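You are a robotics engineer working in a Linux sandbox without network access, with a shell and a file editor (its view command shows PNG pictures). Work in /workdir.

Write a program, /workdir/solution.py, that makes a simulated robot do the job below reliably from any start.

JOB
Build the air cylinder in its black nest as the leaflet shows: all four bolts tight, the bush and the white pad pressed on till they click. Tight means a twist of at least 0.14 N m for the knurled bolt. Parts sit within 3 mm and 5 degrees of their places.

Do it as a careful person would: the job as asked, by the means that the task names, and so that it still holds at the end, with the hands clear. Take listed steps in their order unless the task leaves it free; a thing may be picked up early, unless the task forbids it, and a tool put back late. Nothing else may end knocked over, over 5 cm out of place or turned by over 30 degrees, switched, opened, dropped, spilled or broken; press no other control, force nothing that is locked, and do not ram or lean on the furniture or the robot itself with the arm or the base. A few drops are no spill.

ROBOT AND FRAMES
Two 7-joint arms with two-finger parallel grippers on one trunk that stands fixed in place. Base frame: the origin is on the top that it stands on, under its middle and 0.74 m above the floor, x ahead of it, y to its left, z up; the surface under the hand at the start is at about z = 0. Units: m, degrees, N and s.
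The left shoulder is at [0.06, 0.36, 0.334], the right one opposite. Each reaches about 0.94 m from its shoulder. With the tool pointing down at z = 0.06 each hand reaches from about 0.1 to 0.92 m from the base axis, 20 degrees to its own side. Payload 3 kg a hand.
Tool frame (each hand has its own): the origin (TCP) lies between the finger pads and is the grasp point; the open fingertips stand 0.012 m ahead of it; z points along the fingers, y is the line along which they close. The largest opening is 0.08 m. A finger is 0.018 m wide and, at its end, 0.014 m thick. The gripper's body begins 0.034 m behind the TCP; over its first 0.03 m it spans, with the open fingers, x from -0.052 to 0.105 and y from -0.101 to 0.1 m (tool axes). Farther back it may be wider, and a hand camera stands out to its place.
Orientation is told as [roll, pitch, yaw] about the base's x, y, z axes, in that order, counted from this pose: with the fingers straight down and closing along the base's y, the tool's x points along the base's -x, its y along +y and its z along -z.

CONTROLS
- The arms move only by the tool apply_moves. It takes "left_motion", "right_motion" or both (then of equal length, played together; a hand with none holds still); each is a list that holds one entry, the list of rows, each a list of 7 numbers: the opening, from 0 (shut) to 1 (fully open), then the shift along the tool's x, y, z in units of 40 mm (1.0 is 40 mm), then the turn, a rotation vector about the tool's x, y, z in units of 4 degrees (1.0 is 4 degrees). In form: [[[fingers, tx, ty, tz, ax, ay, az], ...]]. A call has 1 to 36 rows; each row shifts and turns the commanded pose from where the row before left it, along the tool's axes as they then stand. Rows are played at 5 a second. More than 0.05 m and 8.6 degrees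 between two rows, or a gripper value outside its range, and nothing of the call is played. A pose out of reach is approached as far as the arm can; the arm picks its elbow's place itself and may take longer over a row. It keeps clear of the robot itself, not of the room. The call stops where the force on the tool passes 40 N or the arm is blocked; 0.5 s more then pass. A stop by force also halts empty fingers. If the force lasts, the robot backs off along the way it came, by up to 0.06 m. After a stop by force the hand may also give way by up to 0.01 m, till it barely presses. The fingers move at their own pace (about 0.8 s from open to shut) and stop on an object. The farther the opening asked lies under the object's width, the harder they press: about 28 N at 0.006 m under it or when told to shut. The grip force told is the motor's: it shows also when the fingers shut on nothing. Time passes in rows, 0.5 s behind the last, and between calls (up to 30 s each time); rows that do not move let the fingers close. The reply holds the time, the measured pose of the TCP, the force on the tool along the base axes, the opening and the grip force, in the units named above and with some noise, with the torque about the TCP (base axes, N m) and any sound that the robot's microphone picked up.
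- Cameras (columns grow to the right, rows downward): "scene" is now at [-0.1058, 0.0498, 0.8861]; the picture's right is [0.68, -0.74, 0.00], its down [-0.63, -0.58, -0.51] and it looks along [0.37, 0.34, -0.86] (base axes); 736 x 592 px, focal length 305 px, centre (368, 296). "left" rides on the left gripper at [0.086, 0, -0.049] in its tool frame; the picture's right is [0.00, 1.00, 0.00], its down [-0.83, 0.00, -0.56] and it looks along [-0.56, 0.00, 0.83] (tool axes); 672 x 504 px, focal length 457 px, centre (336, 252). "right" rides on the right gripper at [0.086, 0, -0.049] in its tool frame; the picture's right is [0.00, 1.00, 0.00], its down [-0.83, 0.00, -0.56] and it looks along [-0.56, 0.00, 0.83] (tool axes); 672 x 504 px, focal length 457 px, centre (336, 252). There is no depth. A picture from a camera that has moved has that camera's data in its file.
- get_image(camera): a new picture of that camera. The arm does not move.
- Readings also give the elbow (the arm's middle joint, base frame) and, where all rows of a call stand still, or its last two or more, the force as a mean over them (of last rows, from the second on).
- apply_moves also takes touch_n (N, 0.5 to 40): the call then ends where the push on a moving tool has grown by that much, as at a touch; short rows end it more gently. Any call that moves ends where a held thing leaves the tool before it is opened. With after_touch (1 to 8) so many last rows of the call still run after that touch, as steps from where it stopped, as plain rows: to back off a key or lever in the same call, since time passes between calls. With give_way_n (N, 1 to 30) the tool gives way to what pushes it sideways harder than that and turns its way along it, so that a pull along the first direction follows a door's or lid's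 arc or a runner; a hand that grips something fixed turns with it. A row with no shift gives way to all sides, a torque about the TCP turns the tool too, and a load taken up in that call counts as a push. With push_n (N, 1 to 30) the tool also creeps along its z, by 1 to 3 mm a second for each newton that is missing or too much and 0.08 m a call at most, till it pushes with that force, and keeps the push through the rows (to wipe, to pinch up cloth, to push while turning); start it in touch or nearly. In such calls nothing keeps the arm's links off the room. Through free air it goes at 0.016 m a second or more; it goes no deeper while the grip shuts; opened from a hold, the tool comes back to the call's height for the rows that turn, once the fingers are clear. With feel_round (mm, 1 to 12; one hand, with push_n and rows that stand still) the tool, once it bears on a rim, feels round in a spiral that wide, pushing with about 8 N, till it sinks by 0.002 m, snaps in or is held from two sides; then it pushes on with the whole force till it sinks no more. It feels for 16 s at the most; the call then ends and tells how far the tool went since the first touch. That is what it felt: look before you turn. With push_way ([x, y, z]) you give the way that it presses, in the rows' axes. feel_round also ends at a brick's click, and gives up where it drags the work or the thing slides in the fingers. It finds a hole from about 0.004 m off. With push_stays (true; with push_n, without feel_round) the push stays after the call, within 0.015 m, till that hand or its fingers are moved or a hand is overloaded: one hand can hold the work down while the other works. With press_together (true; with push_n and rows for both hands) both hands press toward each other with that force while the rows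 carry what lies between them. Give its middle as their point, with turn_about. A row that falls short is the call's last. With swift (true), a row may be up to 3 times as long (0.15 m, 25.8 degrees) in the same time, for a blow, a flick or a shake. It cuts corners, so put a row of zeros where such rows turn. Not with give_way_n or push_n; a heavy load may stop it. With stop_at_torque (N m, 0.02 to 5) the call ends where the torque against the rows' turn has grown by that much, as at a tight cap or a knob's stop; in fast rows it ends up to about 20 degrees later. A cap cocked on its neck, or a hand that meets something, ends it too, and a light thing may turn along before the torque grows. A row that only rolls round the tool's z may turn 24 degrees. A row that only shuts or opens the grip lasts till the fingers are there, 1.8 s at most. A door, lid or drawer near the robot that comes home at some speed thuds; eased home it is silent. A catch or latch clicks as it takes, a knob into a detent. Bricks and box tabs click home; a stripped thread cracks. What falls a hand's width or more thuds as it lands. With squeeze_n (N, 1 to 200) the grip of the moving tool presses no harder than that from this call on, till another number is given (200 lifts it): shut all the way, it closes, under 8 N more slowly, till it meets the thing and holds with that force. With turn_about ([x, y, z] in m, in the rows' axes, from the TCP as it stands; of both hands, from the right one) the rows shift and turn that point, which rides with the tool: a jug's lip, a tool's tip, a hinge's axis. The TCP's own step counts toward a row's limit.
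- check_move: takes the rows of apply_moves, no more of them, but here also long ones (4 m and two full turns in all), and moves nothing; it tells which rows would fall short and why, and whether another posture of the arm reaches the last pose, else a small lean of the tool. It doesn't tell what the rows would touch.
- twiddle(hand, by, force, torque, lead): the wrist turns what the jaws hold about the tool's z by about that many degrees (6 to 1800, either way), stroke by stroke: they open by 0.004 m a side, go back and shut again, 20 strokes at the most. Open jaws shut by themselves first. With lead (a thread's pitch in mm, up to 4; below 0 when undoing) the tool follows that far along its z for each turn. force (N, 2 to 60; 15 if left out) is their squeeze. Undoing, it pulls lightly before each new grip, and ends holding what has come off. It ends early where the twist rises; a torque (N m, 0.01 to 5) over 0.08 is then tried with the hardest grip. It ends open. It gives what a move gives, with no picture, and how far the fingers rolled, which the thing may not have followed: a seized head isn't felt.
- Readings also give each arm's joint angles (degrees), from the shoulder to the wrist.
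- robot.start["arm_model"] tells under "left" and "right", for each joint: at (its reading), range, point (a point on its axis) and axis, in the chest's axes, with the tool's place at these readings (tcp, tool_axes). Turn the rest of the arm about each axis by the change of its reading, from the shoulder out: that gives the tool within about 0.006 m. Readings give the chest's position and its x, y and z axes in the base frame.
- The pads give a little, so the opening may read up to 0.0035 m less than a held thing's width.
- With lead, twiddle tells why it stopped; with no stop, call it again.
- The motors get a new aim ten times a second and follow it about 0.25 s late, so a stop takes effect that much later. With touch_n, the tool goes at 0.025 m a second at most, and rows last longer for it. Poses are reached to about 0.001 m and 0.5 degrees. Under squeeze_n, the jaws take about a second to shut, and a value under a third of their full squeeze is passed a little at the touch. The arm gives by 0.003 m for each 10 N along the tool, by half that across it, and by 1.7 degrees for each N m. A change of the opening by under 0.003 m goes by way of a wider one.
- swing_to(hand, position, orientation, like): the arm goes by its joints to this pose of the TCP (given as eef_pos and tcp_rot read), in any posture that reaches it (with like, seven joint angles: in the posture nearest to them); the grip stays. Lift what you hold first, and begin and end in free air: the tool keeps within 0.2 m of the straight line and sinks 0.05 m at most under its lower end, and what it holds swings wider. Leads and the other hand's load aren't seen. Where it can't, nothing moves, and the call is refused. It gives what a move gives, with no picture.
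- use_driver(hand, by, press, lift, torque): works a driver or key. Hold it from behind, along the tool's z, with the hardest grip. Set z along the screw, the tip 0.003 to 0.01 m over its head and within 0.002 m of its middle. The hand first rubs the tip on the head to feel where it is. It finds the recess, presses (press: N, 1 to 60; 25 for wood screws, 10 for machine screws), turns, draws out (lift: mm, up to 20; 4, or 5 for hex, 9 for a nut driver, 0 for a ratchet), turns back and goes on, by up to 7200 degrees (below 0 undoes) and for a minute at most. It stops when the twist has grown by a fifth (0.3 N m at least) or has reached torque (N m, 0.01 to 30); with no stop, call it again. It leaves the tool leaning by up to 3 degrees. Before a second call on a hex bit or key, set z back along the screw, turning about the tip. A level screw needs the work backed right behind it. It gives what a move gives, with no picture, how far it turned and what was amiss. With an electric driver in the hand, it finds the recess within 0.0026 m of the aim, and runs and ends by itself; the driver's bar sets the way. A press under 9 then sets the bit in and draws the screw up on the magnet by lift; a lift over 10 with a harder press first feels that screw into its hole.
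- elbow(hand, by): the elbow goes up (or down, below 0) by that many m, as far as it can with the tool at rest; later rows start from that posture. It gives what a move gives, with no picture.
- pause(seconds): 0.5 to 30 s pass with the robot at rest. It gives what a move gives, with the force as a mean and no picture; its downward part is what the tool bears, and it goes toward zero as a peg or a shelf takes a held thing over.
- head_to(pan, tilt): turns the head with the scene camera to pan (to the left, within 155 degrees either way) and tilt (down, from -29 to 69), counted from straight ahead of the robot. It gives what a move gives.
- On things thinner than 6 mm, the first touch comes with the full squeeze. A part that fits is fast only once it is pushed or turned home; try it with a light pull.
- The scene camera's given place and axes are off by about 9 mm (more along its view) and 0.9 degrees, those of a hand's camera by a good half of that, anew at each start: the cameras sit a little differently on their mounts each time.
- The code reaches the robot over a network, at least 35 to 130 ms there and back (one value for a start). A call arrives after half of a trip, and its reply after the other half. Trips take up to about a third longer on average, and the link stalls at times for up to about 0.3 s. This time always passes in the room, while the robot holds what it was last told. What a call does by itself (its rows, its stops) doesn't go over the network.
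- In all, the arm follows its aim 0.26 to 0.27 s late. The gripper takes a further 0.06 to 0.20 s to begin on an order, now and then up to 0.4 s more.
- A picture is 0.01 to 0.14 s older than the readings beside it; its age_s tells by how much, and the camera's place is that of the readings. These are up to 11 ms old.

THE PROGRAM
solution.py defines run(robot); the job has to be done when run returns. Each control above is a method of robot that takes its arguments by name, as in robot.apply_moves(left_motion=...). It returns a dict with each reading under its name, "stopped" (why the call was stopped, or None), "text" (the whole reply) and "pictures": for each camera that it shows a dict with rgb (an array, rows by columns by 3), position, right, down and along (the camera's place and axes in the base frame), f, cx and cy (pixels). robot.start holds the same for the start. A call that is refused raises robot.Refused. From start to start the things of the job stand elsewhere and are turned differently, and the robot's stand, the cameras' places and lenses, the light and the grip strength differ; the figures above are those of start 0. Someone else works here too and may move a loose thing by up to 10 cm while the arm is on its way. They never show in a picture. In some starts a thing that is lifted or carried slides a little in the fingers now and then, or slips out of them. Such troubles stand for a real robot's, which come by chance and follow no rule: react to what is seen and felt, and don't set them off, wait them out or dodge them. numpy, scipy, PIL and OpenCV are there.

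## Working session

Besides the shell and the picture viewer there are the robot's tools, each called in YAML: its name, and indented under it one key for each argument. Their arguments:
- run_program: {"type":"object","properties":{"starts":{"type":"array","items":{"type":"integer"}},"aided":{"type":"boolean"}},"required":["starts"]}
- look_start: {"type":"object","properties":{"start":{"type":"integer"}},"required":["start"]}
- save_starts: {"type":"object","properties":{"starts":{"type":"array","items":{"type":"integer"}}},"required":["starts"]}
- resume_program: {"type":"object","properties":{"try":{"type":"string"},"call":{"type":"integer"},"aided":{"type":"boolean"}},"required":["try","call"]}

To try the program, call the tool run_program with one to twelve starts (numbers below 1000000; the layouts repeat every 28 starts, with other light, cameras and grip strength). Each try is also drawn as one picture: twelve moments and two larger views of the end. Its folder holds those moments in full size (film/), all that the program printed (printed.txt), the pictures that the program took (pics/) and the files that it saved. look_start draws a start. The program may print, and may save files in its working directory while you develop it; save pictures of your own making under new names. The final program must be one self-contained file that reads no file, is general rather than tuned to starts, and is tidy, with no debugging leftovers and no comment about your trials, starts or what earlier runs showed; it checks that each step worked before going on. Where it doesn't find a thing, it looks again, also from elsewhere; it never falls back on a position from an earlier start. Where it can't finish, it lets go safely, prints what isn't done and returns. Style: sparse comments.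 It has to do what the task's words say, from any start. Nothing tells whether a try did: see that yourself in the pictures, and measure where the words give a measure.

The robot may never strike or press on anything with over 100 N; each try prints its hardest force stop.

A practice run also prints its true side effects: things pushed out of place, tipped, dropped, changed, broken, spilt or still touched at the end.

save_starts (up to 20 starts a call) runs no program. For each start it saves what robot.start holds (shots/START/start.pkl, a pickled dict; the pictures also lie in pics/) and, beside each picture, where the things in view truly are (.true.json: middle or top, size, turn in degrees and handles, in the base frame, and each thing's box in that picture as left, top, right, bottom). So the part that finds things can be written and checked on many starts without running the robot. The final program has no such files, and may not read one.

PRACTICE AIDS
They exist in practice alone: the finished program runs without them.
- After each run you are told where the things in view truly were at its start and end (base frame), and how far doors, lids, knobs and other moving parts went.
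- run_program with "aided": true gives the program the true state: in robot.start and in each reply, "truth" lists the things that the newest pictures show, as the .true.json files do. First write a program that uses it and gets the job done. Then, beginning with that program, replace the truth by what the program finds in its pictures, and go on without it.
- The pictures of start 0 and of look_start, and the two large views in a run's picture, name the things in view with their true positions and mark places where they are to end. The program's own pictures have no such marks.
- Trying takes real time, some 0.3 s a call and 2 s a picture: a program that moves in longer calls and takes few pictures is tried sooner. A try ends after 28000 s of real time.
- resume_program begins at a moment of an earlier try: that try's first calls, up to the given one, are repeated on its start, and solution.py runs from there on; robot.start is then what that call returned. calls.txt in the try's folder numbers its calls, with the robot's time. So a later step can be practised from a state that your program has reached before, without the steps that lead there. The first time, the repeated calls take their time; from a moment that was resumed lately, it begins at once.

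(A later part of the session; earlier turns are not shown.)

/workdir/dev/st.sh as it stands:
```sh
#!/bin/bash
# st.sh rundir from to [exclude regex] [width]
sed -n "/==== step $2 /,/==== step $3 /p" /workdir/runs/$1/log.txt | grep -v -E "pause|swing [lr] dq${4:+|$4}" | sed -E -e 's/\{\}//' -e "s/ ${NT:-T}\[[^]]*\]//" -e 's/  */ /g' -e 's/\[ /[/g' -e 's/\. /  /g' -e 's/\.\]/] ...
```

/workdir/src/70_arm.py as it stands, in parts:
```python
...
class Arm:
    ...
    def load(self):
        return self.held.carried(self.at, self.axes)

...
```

```bash
cd /workdir; for r in 020_start112 020_start118; do dev/st.sh $r 0 10 "err" 170 | awk '/>> take/{p=0} />> put/{p=1} p' | grep -E ">> put|touch_n|push_n|fit put" | sed -E 's/ stance.*//; s/TRUE \[[^]]*\]//; s/yaw [-0-9.]+//g' | cut -c1-150; done; dev/st.sh 020_start121 5 6 "err" 170
```

```text
>> put rear head
 111 apply l touch_n: 6 o0 d[0 0 20] -> [331.6 464.7 39.5] [-0.1 -0.1 0] F[-0.1 -0.3 -1.6] w57.7 TOUCH 
 114 apply l push_n: 10, feel_round: 3 o0 -> [331.2 464.9 32] [0 0 0.3] F[0.5 -0.3 1.8] w57.7 stopped in row 5 (left hand): it sank and bears again, o
fit put [119] rear head [329.6 464.9 8.3]  moved [-0.6 -0.3 0.3] c 0.53  z[0.008, 0.032]  tilt 0
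>> put cushion ring
 160 apply l touch_n: 6 o0 d[-0.5 0 5.4] -> [329 466.3 45.1] [0.3 5.3 142.7] F[0.2 -0.2 1.7] w24.2 TOUCH 
fit put [167] cushion ring [330 465.3 22.6]  moved [0.4 -0.1 0.6] c 0.65  z[0.022, 0.032]  tilt 0
>> put barrel
 199 apply l touch_n: 6 o0 d[-4.9 0 15.2] -> [330 466 92] [0 17.8 22.9] F[0.9 -0.8 0] w37.4 TOUCH 
 202 apply l push_n: 10, feel_round: 3 o0 -> [331.3 463.5 88.2] [1.2 18 25] F[-1.4 0.5 1.3] w37.4 stopped in row 5 (left hand): it sank and bears agai
fit put [207] barrel [330.6 464.8 25.9]  moved [0.5 -0.6 -0.1] c 0.58  z[0.026, 0.096]  tilt 0
>> put piston
 233 apply l touch_n: 6 o0 d[-22.5 0 70.5] -> [331.2 465 134.6] [0.2 17.6 22.4] F[-1.4 -0.2 0.6] w9.5 TOUCH 
 236 apply l push_n: 10 o0 -> [331.2 465.9 134.4] [0 17.7 22.4] F[-0.8 -1.8 8.5] w9.5 
fit put [241] piston [330.3 465.3 33.3]  moved [0.2 0.5 1.3] c 0.62  z[0.032, 0.144]  tilt 0
>> put magnet ring
 274 apply l touch_n: 6 o0 d[7.8 0 37.2] -> [332.7 467.2 125.1] [0 -11.8 -150.2] F[-1.3 -0.7 0] w26.4 
fit put [281] magnet ring [330.9 465.7 46]  moved [0 0 0] c 0.00  z[0.046, 0.055]  tilt 0
>> put spring
 310 apply l touch_n: 6 o0 d[-19.7 0.2 60.9] -> [332.8 466 119.5] [0 18 22.8] F[0.7 -0.2 0.5] w21.3 
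fit put [317] spring [330.9 465.3 58]  moved [0.1 -0.3 3] c 0.33  z[0.055, 0.095]  tilt 0
>> put front head
 346 apply l touch_n: 6 o0 d[-51.7 0.1 37.7] -> [334.9 465.1 113.8] [0 53.9 0.1] F[0.1 -0.4 -0.1] w57.5 TOUCH 
 349 apply l push_n: 10 o0 -> [335 465.1 113.8] [-0.1 54 0.1] F[-2.1 -0.6 8.4] w57.5 
fit put [354] front head [330.8 465.2 90.1]  moved [0.4 0.1 0.1] c 0.67  z[0.09, 0.112]  tilt 0
>> put bush
 381 apply l touch_n: 6 o0 d[-16.4 0 51.5] -> [333 466.4 126.4] [-0.1 17.5 22.4] F[-0.9 0.2 0.5] w23.0 TOUCH {heard: snap}
 384 apply l push_n: 10 o0 -> [333.8 466.7 126.6] [-0.1 17.6 22.4] F[-2.4 -1 10.1] w23.0 
fit put [389] bush [331.1 465.3 99.4]  moved [0 -0.4 -0.3] c 0.56  z[0.1, 0.121]  tilt 0
 401 apply l touch_n: 5 o13 d[0 0.6 83.3] -> [330.2 464.9 133.3] [0 0.2 59.8] F[-0.1 -0.4 0.4] w12.2 TOUCH 
 402 apply l push_n: 10 o13 -> [330.4 465.1 133.3] [0 0.2 59.8] F[-1.2 -1.9 9.7] w12.2 
 403 apply l push_n: 15 o13 -> [330.6 465.3 133.4] [0 0.2 59.8] F[-2.1 -2.4 11.3] w12.2 
 404 apply l push_n: 20 o13 -> [330.5 465.2 133.3] [0 0.1 59.8] F[-2.3 -2.9 18.5] w12.2 
 405 apply l push_n: 25 o13 -> [330.7 465.4 133.3] [0 0.1 59.8] F[-3.6 -4.5 24.6] w12.2 
 406 apply l push_n: 30 o13 -> [330.6 465.4 133.3] [0 0.1 59.8] F[-3.6 -4.1 31.1] w12.2 
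>> put bolt 1
 442 apply l touch_n: 6 o0 d[-19.5 -0.7 96] -> [354.3 487.5 144.7] [0.4 11.2 15.1] F[-1.7 -0.1 0.5] w17.0 TOUCH 
 445 apply l push_n: 10 o0 -> [354.9 487.8 144.7] [0.3 11.3 15.1] F[-1.7 -1.6 8.5] w17.0 
fit put [450] bolt [352 487 21.6]  moved [0 0.1 -2.8] c 0.56  z[0.024, 0.146]  tilt 0
>> put bolt 2
 484 apply r touch_n: 6 o0 d[30.5 0 93.1] -> [308.8 441.2 145.5] [0 -18.3 90.1] F[-0.9 2.1 0.1] w16.9 TOUCH 
 487 apply r push_n: 10 o0 -> [308.8 441.2 145.5] [0 -18.4 90] F[-3.6 -0.4 8.4] w16.9 
fit put [492] bolt [308.3 443.9 22.5]  moved [-0.4 0 -1.2] c 0.43  z[0.024, 0.146]  tilt 0
>> put rear head
 126 apply l touch_n: 6 o0 d[-6.2 0 19] -> [332.5 365.2 34.9] [0.2 17.9 0.4] F[0.1 0.6 -2] w57.7 TOUCH 
 129 apply l push_n: 10 o0 -> [332.7 365.4 34.3] [0.1 18 0.2] F[-5.4 -2.2 9.6] w57.7 
fit put [134] rear head [330.5 365.5 8.8]  moved [0.1 0.4 0.8] c 0.53  z[0.008, 0.032]  tilt 0
>> put cushion ring
 174 apply l touch_n: 6 o0 d[0.6 0 5.4] -> [331.4 366 45.4] [-0.3 -6 37.7] F[0.2 -0.3 4.3] w24.4 
fit put [181] cushion ring [330.7 365.1 23.9]  moved [0.2 -0.7 1.9] c 0.39  z[0.021, 0.035]  tilt 6
>> put barrel
 224 apply r touch_n: 6 o0 d[8.1 0 13.8] -> [329.4 365 92] [-0.1 -30.5 52.5] F[-0.5 -0.8 0.1] w37.2 TOUCH 
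 227 apply r push_n: 10, feel_round: 3 o0 -> [328.2 365.7 87.5] [-1.6 -29.3 54.1] F[-0.1 -0.9 1] w37.2 stopped in row 5 (right hand): it sank and bear
fit put [232] barrel [329.7 365.5 25.7]  moved [-0.9 0 -0.3] c 0.41  z[0.026, 0.096]  tilt 0
>> put piston
 272 apply l touch_n: 6 o0 d[30.7 -0.1 67.3] -> [331.9 364.8 133.5] [0.1 -24.4 -172.7] F[0.7 0.5 0.8] w9.5 TOUCH 
 275 apply l push_n: 10 o0 -> [332.4 365 133.4] [0.2 -24.6 -172.7] F[-1.3 0.1 10.1] w9.5 
fit put [280] piston [329.5 364.5 31.9]  moved [0.2 -0.6 -0.1] c 0.60  z[0.032, 0.144]  tilt 0
>> put magnet ring
 348 apply l touch_n: 6 o0 d[11.7 -0.2 36.2] -> [333.9 366.2 125.4] [0.5 -17.8 -172.4] F[-0.3 -0.9 -0.6] w26.6 
fit put [355] magnet ring [329.8 364.4 46]  moved [0 0 0] c 0.00  z[0.046, 0.055]  tilt 0
>> put spring
 382 apply l touch_n: 6 o0 d[-42.6 0 47.7] -> [333.5 362.1 118.9] [0 41.7 -22.6] F[-1 0.5 0.6] w21.4 
fit put [389] spring [329.9 363.5 60.9]  moved [-0.3 -1.1 5.9] c 0.37  z[0.055, 0.095]  tilt 0
>> put front head
 416 apply l touch_n: 6 o0 d[-42.7 0 47.7] -> [333.5 365.8 114.8] [0.1 42 0.2] F[0.3 0.3 0] w57.7 TOUCH 
 419 apply l push_n: 10 o0 -> [333.6 366 114.8] [-0.1 42.1 0] F[-0.8 -1.2 7.1] w57.7 
fit put [424] front head [329.6 366.1 90.1]  moved [0.4 1 0.1] c 0.67  z[0.09, 0.112]  tilt 0
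>> put bush
 463 apply r touch_n: 6 o0 d[16.9 -0.1 51.3] -> [331.6 365.3 126.5] [0.1 -17.9 172.4] F[-0.1 0 0.5] w22.8 TOUCH {heard: snap, stops so far: 1, the har
 466 apply r push_n: 10 o0 -> [331.7 365.5 126.5] [0 -18.2 172.5] F[-0.3 -2.2 10.4] w22.8 
fit put [471] bush [329.4 365.3 99.3]  moved [-1 0.3 -0.5] c 0.47  z[0.1, 0.121]  tilt 0
 478 apply r touch_n: 5 o13 d[0.1 0.3 83.2] -> [329.8 367.2 133.5] [0.1 -0.1 22.6] F[-0.2 -0.2 1.4] w13.5 TOUCH 
 479 apply r push_n: 10 o13 -> [329.7 367.8 133.6] [0.1 -0.1 22.6] F[-0.5 -3.5 9.1] w13.8 
 480 apply r push_n: 15 o13 -> [329.6 367.8 133.6] [0.1 -0.2 22.6] F[0.3 -4.4 14.4] w13.8 
 481 apply r push_n: 20 o13 -> [329.7 367.9 133.6] [0.1 -0.2 22.6] F[-2.6 -5.4 20.3] w13.9 
 482 apply r push_n: 25 o13 -> [329.9 368.3 133.5] [0.1 -0.2 22.7] F[-2.4 -7.7 24.7] w14.0 
 483 apply r push_n: 30 o13 -> [330.3 369 133.6] [0.1 -0.2 22.7] F[-3.6 -9 31.2] w14.4 
>> put bolt 1
 521 apply r touch_n: 6 o0 d[9.8 -0.3 97.5] -> [351.6 387 143.4] [0.1 -5.8 67.3] F[-0.3 -0.5 1] w16.9 TOUCH 
 524 apply r push_n: 10 o0 -> [351.6 387.1 143.3] [0 -5.9 67.3] F[0.4 -2.5 10.1] w16.9 
fit put [529] bolt [351.5 387.4 22.1]  moved [0.4 0.3 -1.2] c 0.42  z[0.024, 0.146]  tilt 0
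>> put bolt 2
 558 apply r touch_n: 6 o0 d[0 0.3 98] -> [309.3 344.2 142.6] [-0.3 0 -165.1] F[0.8 0.4 -0.4] w17.1 TOUCH 
 561 apply r push_n: 10 o0 -> [309.3 344.3 142.5] [-0.3 0 -165.1] F[-1.3 -4.9 8.8] w17.1 
fit put [566] bolt [307.6 343.9 22.3]  moved [-0.8 0.5 -0.7] c 0.51  z[0.024, 0.146]  tilt 0
==== step 5 spring after call 256 real 350 cpu 24
>> take stance spring left rise 70 [247.5 529.9 36] [0 -24 105] q[38 13 -43 162 131 -19 -32] cost 2.0
 257 apply l o80 -> [265.7 359.6 745] [0 -20 -0.1] F[-0.7 -0.1 0.4] w80.4 
fit locate [272] spring [247.1 532.6 0] yaw 0.0 moved [0 1.1 0] c 0.44 TRUE [248 533 20] z[0.0, 0.04] yaw 26.0 tilt 0
 273 apply l touch_n: 6 o80 d[16.1 -0.2 38.8] -> [247.6 530.6 64.1] [-0.1 -24 105] F[0.2 -0.1 0.3] w80.4 
fit locate [275] spring [247.3 533 0] yaw 0.0 moved [0.2 0.5 0] c 0.37 TRUE [248 533 20] z[0.0, 0.04] yaw 26.0 tilt 0
 276 apply l o34 d[-0.4 -0.3 0.2] -> [248.2 531.3 64.2] [-0.1 -24 105] F[-0.8 0.2 -0.1] w33.6 
 277 apply l touch_n: 6 o34 d[11.4 0 25.6] -> [247.9 531.3 36.5] [-0.1 -24 105] F[-0.2 0.4 -0.5] w33.6 
 278 apply l o0 -> [247.9 531.4 36.5] [-0.1 -24 104.9] F[-0.8 1.1 -0.6] w21.1 
 279 apply l o0 d[-28.5 0 -63.9] -> [247.6 532.1 106] [-0.1 -24.1 105] F[0 0.3 0.3] w21.1 
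fit measure_held [281] spring [246.8 533.8 69.8] yaw 0.1 lean [0.2 -0.2] moved [-0.2 0.1 0.4] c 0.28 TRUE [247 533 90] z[0.07, 0.11] yaw 26.0 tilt 0
fit measure_held [281] spring [246.5 535.3 69.3] yaw 0.2 lean [1.2 -4.2] moved [-0.5 1.6 0] c 0.40 TRUE [247 533 90] z[0.07, 0.11] yaw 26.0 tilt 0
>> put spring stance spring left rise 95 [331.4 265.4 120] [0 -24 172.7] q[16 -21 1 157 4 68 -173] cost 0.7
fit measure_held [288] spring [327.8 265.2 178.7] yaw 68.1 lean [4.3 -0.4] moved [0.1 0.1 -0.2] c 0.39 TRUE [330 265 199] z[0.179, 0.219] yaw 94.0 tilt 0
fit measure_held [288] spring [329 265.1 178.9] yaw 68.1 lean [3.2 -0.3] moved [1.2 0 0] c 0.43 TRUE [330 265 199] z[0.179, 0.219] yaw 94.0 tilt 0
fit locate [288] piston [329.9 265 32] yaw 0.2 moved [0.1 -0.7 0] c 0.47 TRUE [330 265 88] z[0.032, 0.144] yaw -20.0 tilt 0
 289 apply l o0 d[-0.7 0.7 0.3] -> [330.6 265 214.9] [-0.1 -19.8 172.4] F[-0.7 0.9 0.2] w21.0 
 290 apply l o0 d[9.2 0 25.5] -> [330.7 264.9 187.6] [-0.1 -19.9 172.5] F[-0.8 0.7 0.4] w21.0 
fit measure_held [292] spring [330 264.5 150.8] yaw 67.6 lean [0.2 0] moved [0.1 0 0] c 0.40 TRUE [331 265 171] z[0.151, 0.192] yaw 93.0 tilt 4
fit measure_held [292] spring [330.9 264.5 151.1] yaw 67.6 lean [-0.3 0] moved [1.1 0 0.2] c 0.46 TRUE [331 265 171] z[0.151, 0.192] yaw 93.0 tilt 4
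fit locate [292] piston [330.4 264.9 32] yaw 0.2 moved [0.5 -0.1 0] c 0.50 TRUE [330 265 88] z[0.032, 0.144] yaw -20.0 tilt 0
 293 apply l o0 d[0.4 0 -0.1] -> [330.8 264.8 187.9] [-0.1 -19.9 172.5] F[0.3 -0.1 0.3] w21.0 
 294 apply l o0 d[1 0 2.8] -> [330.9 264.9 185.1] [-0.1 -19.9 172.5] F[0 -0.3 -0.1] w21.0 
 295 apply l touch_n: 6 o0 d[21.7 0.1 60.2] -> [331.6 264.7 121.1] [-0.1 -19.9 172.5] F[0 -0.8 0.6] w21.0 
fit measure_held [297] spring [330.7 264.5 84.5] yaw 67.6 lean [0.2 0] moved [0 0 0] c 0.00 TRUE [331 265 105] z[0.084, 0.126] yaw 93.0 tilt 4
fit measure_held [297] spring [330.7 264.5 84.5] yaw 67.6 lean [0.2 0] moved [0 0 0] c 0.00 TRUE [331 265 105] z[0.084, 0.126] yaw 93.0 tilt 4
 298 apply l o29 -> [331.6 264.7 121.1] [-0.1 -19.9 172.5] F[-0.3 0.2 0.2] w29.2 
 299 apply l o29 d[-31.9 -0.1 -88.5] -> [330.8 264.4 215.2] [-0.1 -19.8 172.5] F[-0.2 -0.9 -0.2] w29.2 
 300 apply l o80 -> [331.2 264.6 215.1] [-0.1 -19.8 172.5] F[-0.4 -0.7 0.3] w79.9 
fit put [302] spring [330.6 264.5 50] yaw 0.2 moved [0.2 -0.4 -5] c 0.26 TRUE [334 264 75] z[0.055, 0.095] yaw 96.0 tilt 0
==== step 6 front head after call 302 real 419 cpu 29
```

```bash
cd /workdir; for r in 020_start112 020_start118 020_start121 020_start113; do grep -E -B1 "push_n" runs/$r/log.txt | grep measure_held | sed -E 's/fit measure_held \[[0-9]+\] //; s/yaw [-0-9.]+//g; s/moved \[[^]]*\]//; s/  */ /g'| cut -c1-130; done; sed -n '/tighten bolt 2/,$p' runs/022_start112/log.txt | grep -E "tighten|torque grew|Tz" | sed -E "s/'turn_about': \[[^]]*\],//; s/q\[[^]]*\]//; s/  */ /g" | cut -c1-210 | head -40
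```

```text
rear head [330.5 465.3 15.4] lean [-0.1 0. ] c 0.48 TRUE [323. 465. 27.] z[0.015, 0.039] tilt 0
barrel [330.4 465.9 30. ] lean [-0.1 -0. ] c 0.67 TRUE [330. 466. 65.] z[0.03, 0.1] tilt 0
piston [330.5 465.2 31.2] lean [ 0.3 -0.1] c 0.57 TRUE [331. 465. 88.] z[0.032, 0.144] tilt 0
front head [331. 464.9 90.1] lean [ 0. -0.1] c 0.61 TRUE [331. 465. 101.] z[0.09, 0.112] tilt 0
bush [330.7 465.4 99.9] lean [1.2 0.7] c 0.50 TRUE [331. 466. 111.] z[0.1, 0.121] tilt 0
bolt [352. 486.6 25.2] lean [0.1 0.1] c 0.58 TRUE [353. 487. 85.] z[0.024, 0.146] tilt 1
bolt [308.8 444.1 24. ] lean [ 0.1 -0. ] c 0.50 TRUE [309. 443. 85.] z[0.024, 0.146] tilt 0
bolt [351.7 443.7 24.8] lean [-0.3 0.2] c 0.61 TRUE [352. 444. 85.] z[0.024, 0.146] tilt 0
bolt [307.9 486.7 23.5] lean [ 0.5 -0. ] c 0.51 TRUE [309. 487. 85.] z[0.024, 0.146] tilt 0
rear head [330.5 365.5 8.7] lean [-0.1 0.1] c 0.41 TRUE [323. 365. 20.] z[0.008, 0.032] tilt 0
barrel [330.8 366.4 31.1] lean [-0.4 -0.5] c 0.43 TRUE [331. 366. 66.] z[0.031, 0.101] tilt 0
piston [330.1 364.5 32.7] lean [0.1 0. ] c 0.00 TRUE [330. 365. 88.] z[0.032, 0.144] tilt 0
front head [329.6 365.7 90.2] lean [ 0.1 -0.1] c 0.65 TRUE [329. 366. 101.] z[0.09, 0.112] tilt 0
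bush [330.1 365. 99.9] lean [-0.1 0. ] c 0.00 TRUE [330. 365. 111.] z[0.1, 0.121] tilt 0
bolt [352.2 388.2 23.2] lean [-0.2 -0.2] c 0.47 TRUE [351. 387. 85.] z[0.024, 0.146] tilt 0
bolt [306.1 343.6 23.3] lean [0.7 0. ] c 0.57 TRUE [308. 344. 85.] z[0.024, 0.146] tilt 0
bolt [351.5 345.3 23.8] lean [-0. 0.3] c 0.46 TRUE [352. 344. 85.] z[0.024, 0.147] tilt 1
bolt [308.2 389. 27.8] lean [ 0.6 -1.4] c 0.51 TRUE [310. 386. 89.] z[0.028, 0.15] tilt 1
rear head [329.9 265. 8.4] lean [ 0.1 -0.2] c 0.44 TRUE [322. 265. 20.] z[0.008, 0.032] tilt 0
barrel [329.7 264.9 30.4] lean [0.2 0.1] c 0.37 TRUE [330. 265. 61.] z[0.026, 0.096] tilt 0
piston [328.4 263.2 32. ] lean [0.3 1.1] c 0.58 TRUE [330. 266. 88.] z[0.032, 0.144] tilt 0
front head [330.8 265.6 91.6] lean [2.3 0. ] c 0.42 TRUE [331. 266. 101.] z[0.09, 0.112] tilt 0
bush [330.1 266.4 100.5] lean [-0.6 -0.2] c 0.37 TRUE [330. 266. 111.] z[0.1, 0.121] tilt 0
bolt [354.2 288.7 25.4] lean [-1.8 -0.6] c 0.61 TRUE [352. 287. 85.] z[0.024, 0.146] tilt 0
bolt [309.3 245.1 23.6] lean [-0.2 0. ] c 0.52 TRUE [309. 244. 85.] z[0.024, 0.146] tilt 0
bolt [351.3 245. 23.5] lean [-0. -0.1] c 0.52 TRUE [351. 244. 85.] z[0.024, 0.146] tilt 0
bolt [307. 289.7 24.8] lean [ 0.5 -1.9] c 0.62 TRUE [308. 287. 85.] z[0.024, 0.146] tilt 0
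pad [330.5 266.2 126.5] lean [ 0.1 -0.4] c 0.53 TRUE [331. 267. 136.] z[0.126, 0.147] tilt 1
rear head [330.2 465.6 8.5] lean [ 0.2 -0.1] c 0.41 TRUE [323. 465. 20.] z[0.008, 0.032] tilt 0
barrel [330.2 465.7 26.7] lean [-0. 0.1] c 0.58 TRUE [330. 466. 61.] z[0.026, 0.096] tilt 0
piston [329.3 465.9 32.3] lean [0.7 0.4] c 0.49 TRUE [331. 467. 88.] z[0.032, 0.144] tilt 0
>> tighten bolt 2 40 [-27. -16. 4. 159. 8. 66. 7.]
fit _tighten [603] bolt [308.8 443.8 23.5] yaw 0.0 lean [0. 0.] moved [ 0.3 0.4 -0.2] c 0.50 TRUE [309. 444. 85.] z[0.024, 0.146] yaw 38.0 tilt 0
fit _tighten [611] bolt [308.3 443.3 21.8] yaw 0.0 lean [0. 0.] moved [-0.3 -0.1 -1.7] c 0.49 TRUE [308. 444. 83.] z[0.022, 0.144] yaw -78.0 tilt 0
fit _tighten [619] bolt [308.1 443.4 20.6] yaw 0.0 lean [0. 0.] moved [-0.4 0. -1.3] c 0.46 TRUE [308. 444. 82.] z[0.021, 0.143] yaw 162.0 tilt 0
fit _tighten [627] bolt [308.1 443.5 18.4] yaw 0.0 lean [0. 0.] moved [-0.4 0.1 -2.2] c 0.50 TRUE [308. 444. 81.] z[0.02, 0.142] yaw 103.0 tilt 0
fit _tighten [635] bolt [308.4 443.8 17. ] yaw 0.0 lean [0. 0.] moved [-0.1 0.4 -1.4] c 0.41 TRUE [308. 444. 80.] z[0.019, 0.141] yaw 126.0 tilt 0
fit _tighten [643] bolt [308.1 443.8 14. ] yaw 0.0 lean [0. 0.] moved [-0.4 0.4 -3. ] c 0.31 TRUE [306. 445. 80.] z[0.019, 0.142] yaw 18.0 tilt 1
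 644 1002s apply l 'swift': 1.0, 'stop_at_torque': 0.12 o14 d[-0. 0. 0.] r[-0. 0. 0.] -> [313. 444.3 144. ] [-0.1 30. -5.3] F[ 2.3 -0.9 0.4] T[ 5. -7. 9.] w17.5 stopped in row 11 (left hand): the torque grew by
fit _tighten [646] bolt [308.7 443.7 15.5] yaw 0.0 lean [0. 0.] moved [0.2 0.3 1.5] c 0.37 TRUE [307. 444. 80.] z[0.019, 0.141] yaw 7.0 tilt 1
>> tighten bolt 3 50 [ -79. -74. 76. 166. 72. 78. -110.]
fit _tighten [664] bolt [350.7 442.9 24.1] yaw 0.0 lean [0. 0.] moved [-0.2 -0.1 0. ] c 0.57 TRUE [351. 443. 85.] z[0.024, 0.146] yaw 31.0 tilt 0
fit _tighten [672] bolt [350.9 443. 22.1] yaw 0.0 lean [0. 0.] moved [ 0. 0. -2.] c 0.59 TRUE [351. 443. 83.] z[0.022, 0.144] yaw 148.0 tilt 0
fit _tighten [680] bolt [350.5 442.9 20.5] yaw 0.0 lean [0. 0.] moved [-0.4 -0.1 -1.6] c 0.58 TRUE [351. 443. 81.] z[0.02, 0.143] yaw -95.0 tilt 0
fit _tighten [688] bolt [350.5 442.8 18.9] yaw 0.0 lean [0. 0.] moved [-0.4 -0.2 -1.6] c 0.57 TRUE [351. 443. 80.] z[0.019, 0.141] yaw 21.0 tilt 0
 690 1097s apply l 'swift': 1.0, 'stop_at_torque': 0.12 o13 d[0. 0. 0.] r[0. 0. 0.] -> [350.7 442.8 142.8] [ 0.2 -0.2 -81.8] F[ 0.9 -0.4 0.1] T[ 6. 7. -1.] w17.2 stopped in row 11 (left hand): the torque grew b
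fit _tighten [692] bolt [350.8 443.2 18.3] yaw 0.0 lean [0. 0.] moved [-0.1 0.3 -0.6] c 0.58 TRUE [351. 444. 79.] z[0.018, 0.14] yaw -161.0 tilt 0
>> tighten bolt 4 50 [ -87. -84. 76. 170. 75. 87. -122.]
fit _tighten [706] bolt [307.5 486. 23.9] yaw 0.0 lean [0. 0.] moved [-0.3 -0.5 -0.1] c 0.58 TRUE [308. 486. 85.] z[0.024, 0.146] yaw 33.0 tilt 0
fit _tighten [714] bolt [307.9 486.5 22.5] yaw 0.0 lean [0. 0.] moved [ 0. 0. -1.4] c 0.56 TRUE [308. 487. 83.] z[0.022, 0.144] yaw 151.0 tilt 0
fit _tighten [722] bolt [307.9 486. 20.7] yaw 0.0 lean [0. 0.] moved [ 0.1 -0.5 -1.8] c 0.58 TRUE [308. 486. 81.] z[0.02, 0.142] yaw -92.0 tilt 0
fit _tighten [730] bolt [307.8 486.1 18.9] yaw 0.0 lean [0. 0.] moved [-0.1 -0.4 -1.8] c 0.58 TRUE [308. 486. 80.] z[0.019, 0.141] yaw 24.0 tilt 0
 732 1204s apply l 'swift': 1.0, 'stop_at_torque': 0.12 o0 d[0. 0. 0.] r[0. 0. 0.] -> [307.8 486.5 142.7] [ 0.1 -0.1 -43.2] F[0.2 0.4 0. ] T[ 4. -5. 7.] w16.8 stopped in row 14 (left hand): the torque grew by t
fit _tighten [734] bolt [307.9 486.1 18.4] yaw 0.0 lean [0. 0.] moved [ 0. -0.4 -0.5] c 0.53 TRUE [308. 486. 79.] z[0.018, 0.14] yaw -123.0 tilt 0
>> tighten bolt 1 40 [-29. -18. 4. 162. 5. 48. 7.]
 751 1227s apply l 'stop_at_torque': 0.2 o0 d[0. 0. 0.] r[-12.5 0. 58.7] -> [351.8 488.7 144.3] [ 0.2 11.9 62.5] F[-0.6 0.6 1.8] T[-2. 1. -2.] w16.9 stopped in row 3 (left hand): the torque grew by the amount a
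 Tz [0.06, 0.03, -0.02, 0.04]
fit _tighten [757] bolt [351.5 487.1 18. ] yaw 0.0 lean [0. 0.] moved [0.5 0.3 0. ] c 0.54 TRUE [351. 487. 79.] z[0.018, 0.14] yaw 31.0 tilt 0
>> tighten bolt 2 40 [-27. -16. 4. 159. 8. 66. 7.]
 Tz [0.1, 0.04, 0.04, 0.04]
fit _tighten [775] bolt [308.2 443.8 18. ] yaw 0.0 lean [0. 0.] moved [ 0. -0.3 0. ] c 0.49 TRUE [308. 444. 80.] z[0.019, 0.141] yaw -47.0 tilt 0
 Tz [0.09, 0.11, 0.05, 0.03]
fit _tighten [786] bolt [306.8 444.3 18. ] yaw 0.0 lean [0. 0.] moved [-1.4 0.2 0. ] c 0.44 TRUE [307. 444. 80.] z[0.019, 0.141] yaw -95.0 tilt 1
 791 1298s apply l 'stop_at_torque': 0.2 o0 d[0. 0. 0.] r[-30. 0. 52.] -> [311.4 446. 143.1] [ 0.1 30.4 32.8] F[ 1.5 -0.9 0.9] T[ 4. -1. 2.] w16.9 stopped in row 17 (left hand): the torque grew by the amount as
 Tz [0.0, 0.02, 0.09, 0.0]
fit _tighten [797] bolt [308.2 443.9 18. ] yaw 0.0 lean [0. 0.] moved [ 0. -0.2 0. ] c 0.49 TRUE [308. 444. 79.] z[0.018, 0.14] yaw -112.0 tilt 0
>> tighten bolt 3 50 [ -79. -75. 76. 166. 73. 78. -110.]
 Tz [0.04, 0.04, 0.04, 0.05]
fit _tighten [820] bolt [350.9 442.6 18. ] yaw 0.0 lean [0. 0.] moved [-0.1 -0.4 0. ] c 0.56 TRUE [351. 443. 79.] z[0.018, 0.14] yaw 153.0 tilt 0
 825 1346s apply l 'stop_at_torque': 0.2 o0 d[0. 0. 0.] r[ 0. 0. 60.] -> [351.3 443.2 143. ] [ 0. 0.3 -20.9] F[0.4 0. 0.3] T[ 0. 1. -4.] w16.8 stopped in row 4 (left hand): the torque grew by the amount asked; 
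 Tz [-0.05, 0.01, 0.01, 0.01]
```

```bash
cd /workdir; dev/st.sh 020_start121 12 99 "err" 190 | awk '/>> take/{p=0} />> put/{p=1} p' | sed -E 's/moved \[[^]]*\]//; s/yaw [-0-9.]+//g' | awk '!/measure_held/ || (++n%2)' | head -50; ls start0 start0/pics; python - <<'E'
import json,glob
for f in glob.glob('/workdir/start0/pics/*true*')[:1]+glob.glob('/workdir/shots/0/pics/*scene*true*'):
    d=json.load(open(f)); print(f,[t for t in d if 'pad' in str(t)] if isinstance(d,list) else d.keys())
E
```

```text
>> put wiper ring stance wiper ring right rise 50 [330.6 267.8 146.8] [0 12 90.2] q[67 38 1 80 -6 72 -20] cost 0.1
fit measure_held [647] wiper ring [330 266.6 183.4]  lean [0.1 0.1]  c 0.31 TRUE [330 265 188] z[0.184, 0.193]  tilt 0
fit locate [647] piston [330 266.2 32]   c 0.05 TRUE [328 181 34] z[0.003, 0.064]  tilt 99
 648 apply r o0 d[0.5 0.1 0.1] -> [330.2 267.7 196.8] [0 12.2 90.1] F[0 0.8 0.6] w19.2 
 649 apply r o0 d[-6.7 0 31.6] -> [330.6 267.5 165.3] [-0.1 12.2 90.1] F[0.4 0.1 0.8] w19.2 
fit measure_held [651] wiper ring [330.6 266.5 151.4]  lean [0.1 0.2]  c 0.31 TRUE [331 265 156] z[0.151, 0.161]  tilt 0
fit locate [651] piston [330.8 266.9 32]   c 0.14 TRUE [328 181 34] z[0.003, 0.064]  tilt 99
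 652 apply r o0 -> [330.6 267.5 165.1] [-0.1 12.2 90.1] F[0.2 0.3 -1.3] w19.2 
 653 apply r o0 d[-0.6 0 3] -> [330.8 267.7 161.4] [0 12.2 90.1] F[0.1 -0.2 -0.2] w19.2 
 654 apply r touch_n: 6 o0 d[-3.3 0 15.7] -> [331.2 267 146] [0 12.2 90.1] F[0.3 0 0.6] w19.2 
fit measure_held [656] wiper ring [330.6 266.2 132.5]  lean [0.1 0.2]  c 0.26 TRUE [331 265 137] z[0.133, 0.142]  tilt 0
 657 apply r o27 -> [330.8 267.5 146.2] [0 12.2 90.1] F[-1 -0.1 0.1] w27.2 
 658 apply r o27 d[10.6 -0.1 -50.2] -> [330.8 267.6 197.1] [-0.1 12 90.1] F[0.6 -0.8 -0.2] w27.2 
 659 apply r o80 -> [330.8 267.6 197.5] [-0.1 12 90.1] F[0 0.7 0.2] w79.8 
fit put [661] wiper ring [330.9 266.2 127.3]   c 0.09 TRUE [335 341 5] z[0.0, 0.009]  tilt 180
fit locate [661] wiper ring [330 267.3 121]   c 0.11 TRUE [335 341 5] z[0.0, 0.009]  tilt 180
==== step 13 pad after call 661 real 1927 cpu 45
>> put pad stance pad right rise 50 [330.7 266.1 154] [0 0 90.2] q[65 31 1 94 -1 55 -23] cost 0.1
fit measure_held [684] pad [330.2 264.8 183]  lean [0 1.1]  c 0.56 TRUE [331 266 193] z[0.183, 0.204]  tilt 0
fit locate [684] piston [331.4 266.2 32]   c 0.06 TRUE [328 181 34] z[0.003, 0.064]  tilt 99
 685 apply r o0 d[-0.7 -0.1 0] -> [330.9 267.3 204.7] [0 -1 90.3] F[-0.1 0.1 0.6] w21.2 
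 686 apply r o0 d[0.6 0.1 31.7] -> [330.3 266.9 172.5] [-0.1 -1 90.3] F[-0.3 -0.5 0.8] w21.2 
fit measure_held [688] pad [330 266.3 151.3]  lean [0.1 -0.1]  c 0.54 TRUE [330 267 161] z[0.151, 0.172]  tilt 1
fit locate [688] piston [331.1 268.3 32]   c 0.13 TRUE [328 181 34] z[0.003, 0.064]  tilt 99
 689 apply r o0 -> [330.3 266.8 172.6] [-0.1 -1 90.3] F[-0.2 0.2 -0.1] w21.2 
 690 apply r o0 d[0.1 0 3] -> [330.6 267 169.2] [-0.1 -1 90.3] F[0.4 0.6 -0.6] w21.2 
 691 apply r touch_n: 6 o0 d[0.4 0 22] -> [330.7 266.8 147.6] [-0.1 -1 90.3] F[-0.4 0.1 -0.1] w21.2 
fit measure_held [693] pad [330.5 266.3 126.4]  lean [0.1 -0.1]  c 0.52 TRUE [331 267 136] z[0.126, 0.147]  tilt 1
 694 apply r push_n: 10 o0 -> [330.8 266.9 126.2] [-0.1 -1 90.3] F[-0.5 -0.6 -0.3] w21.2 
 695 apply r o29 -> [330.7 266.9 126.2] [0 -1 90.3] F[-0.1 0.1 -0.1] w29.2 
 696 apply r o29 d[-1.4 -0.1 -78.1] -> [331 266.7 205] [-0.1 -1 90.3] F[-0.6 -0.1 -0.3] w29.2 
 697 apply r o80 -> [330.8 266.8 204.7] [0 -1 90.3] F[-0.8 -0.2 0] w80.2 
fit put [699] pad [330.7 266.2 111.5]   c 0.08 TRUE [329 280 19] z[0.008, 0.029]  tilt 180
fit locate [699] pad [330.6 265.9 104.6]   c 0.08 TRUE [329 280 19] z[0.008, 0.029]  tilt 180
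>> press pad
!! TROUBLE in press no arm gets at the pad
Traceback (most recent call last):
 File "solution.py", line 1632, in run
 try: _run0(Proxy(robot))
 ~~~~~^^^^^^^^^^^^^^
 File "solution.py", line 1559, in run
 job.do(step)
 ~~~~~~^^^^^^
 File "solution.py", line 1621, in _do
 return _do0(s, step)
 File "solution.py", line 1549, in do
 self.press(step)
 ~~~~~~~~~~^^^^^^
 File "solution.py", line 1606, in f
 try: return f0(s, *a, **k)
start0:
pics

start0/pics:
000_left.json
000_left.png
000_right.json
000_right.png
000_scene.json
000_scene.png
/workdir/shots/0/pics/000_scene.true.json dict_keys(['time_s', 'things'])
```

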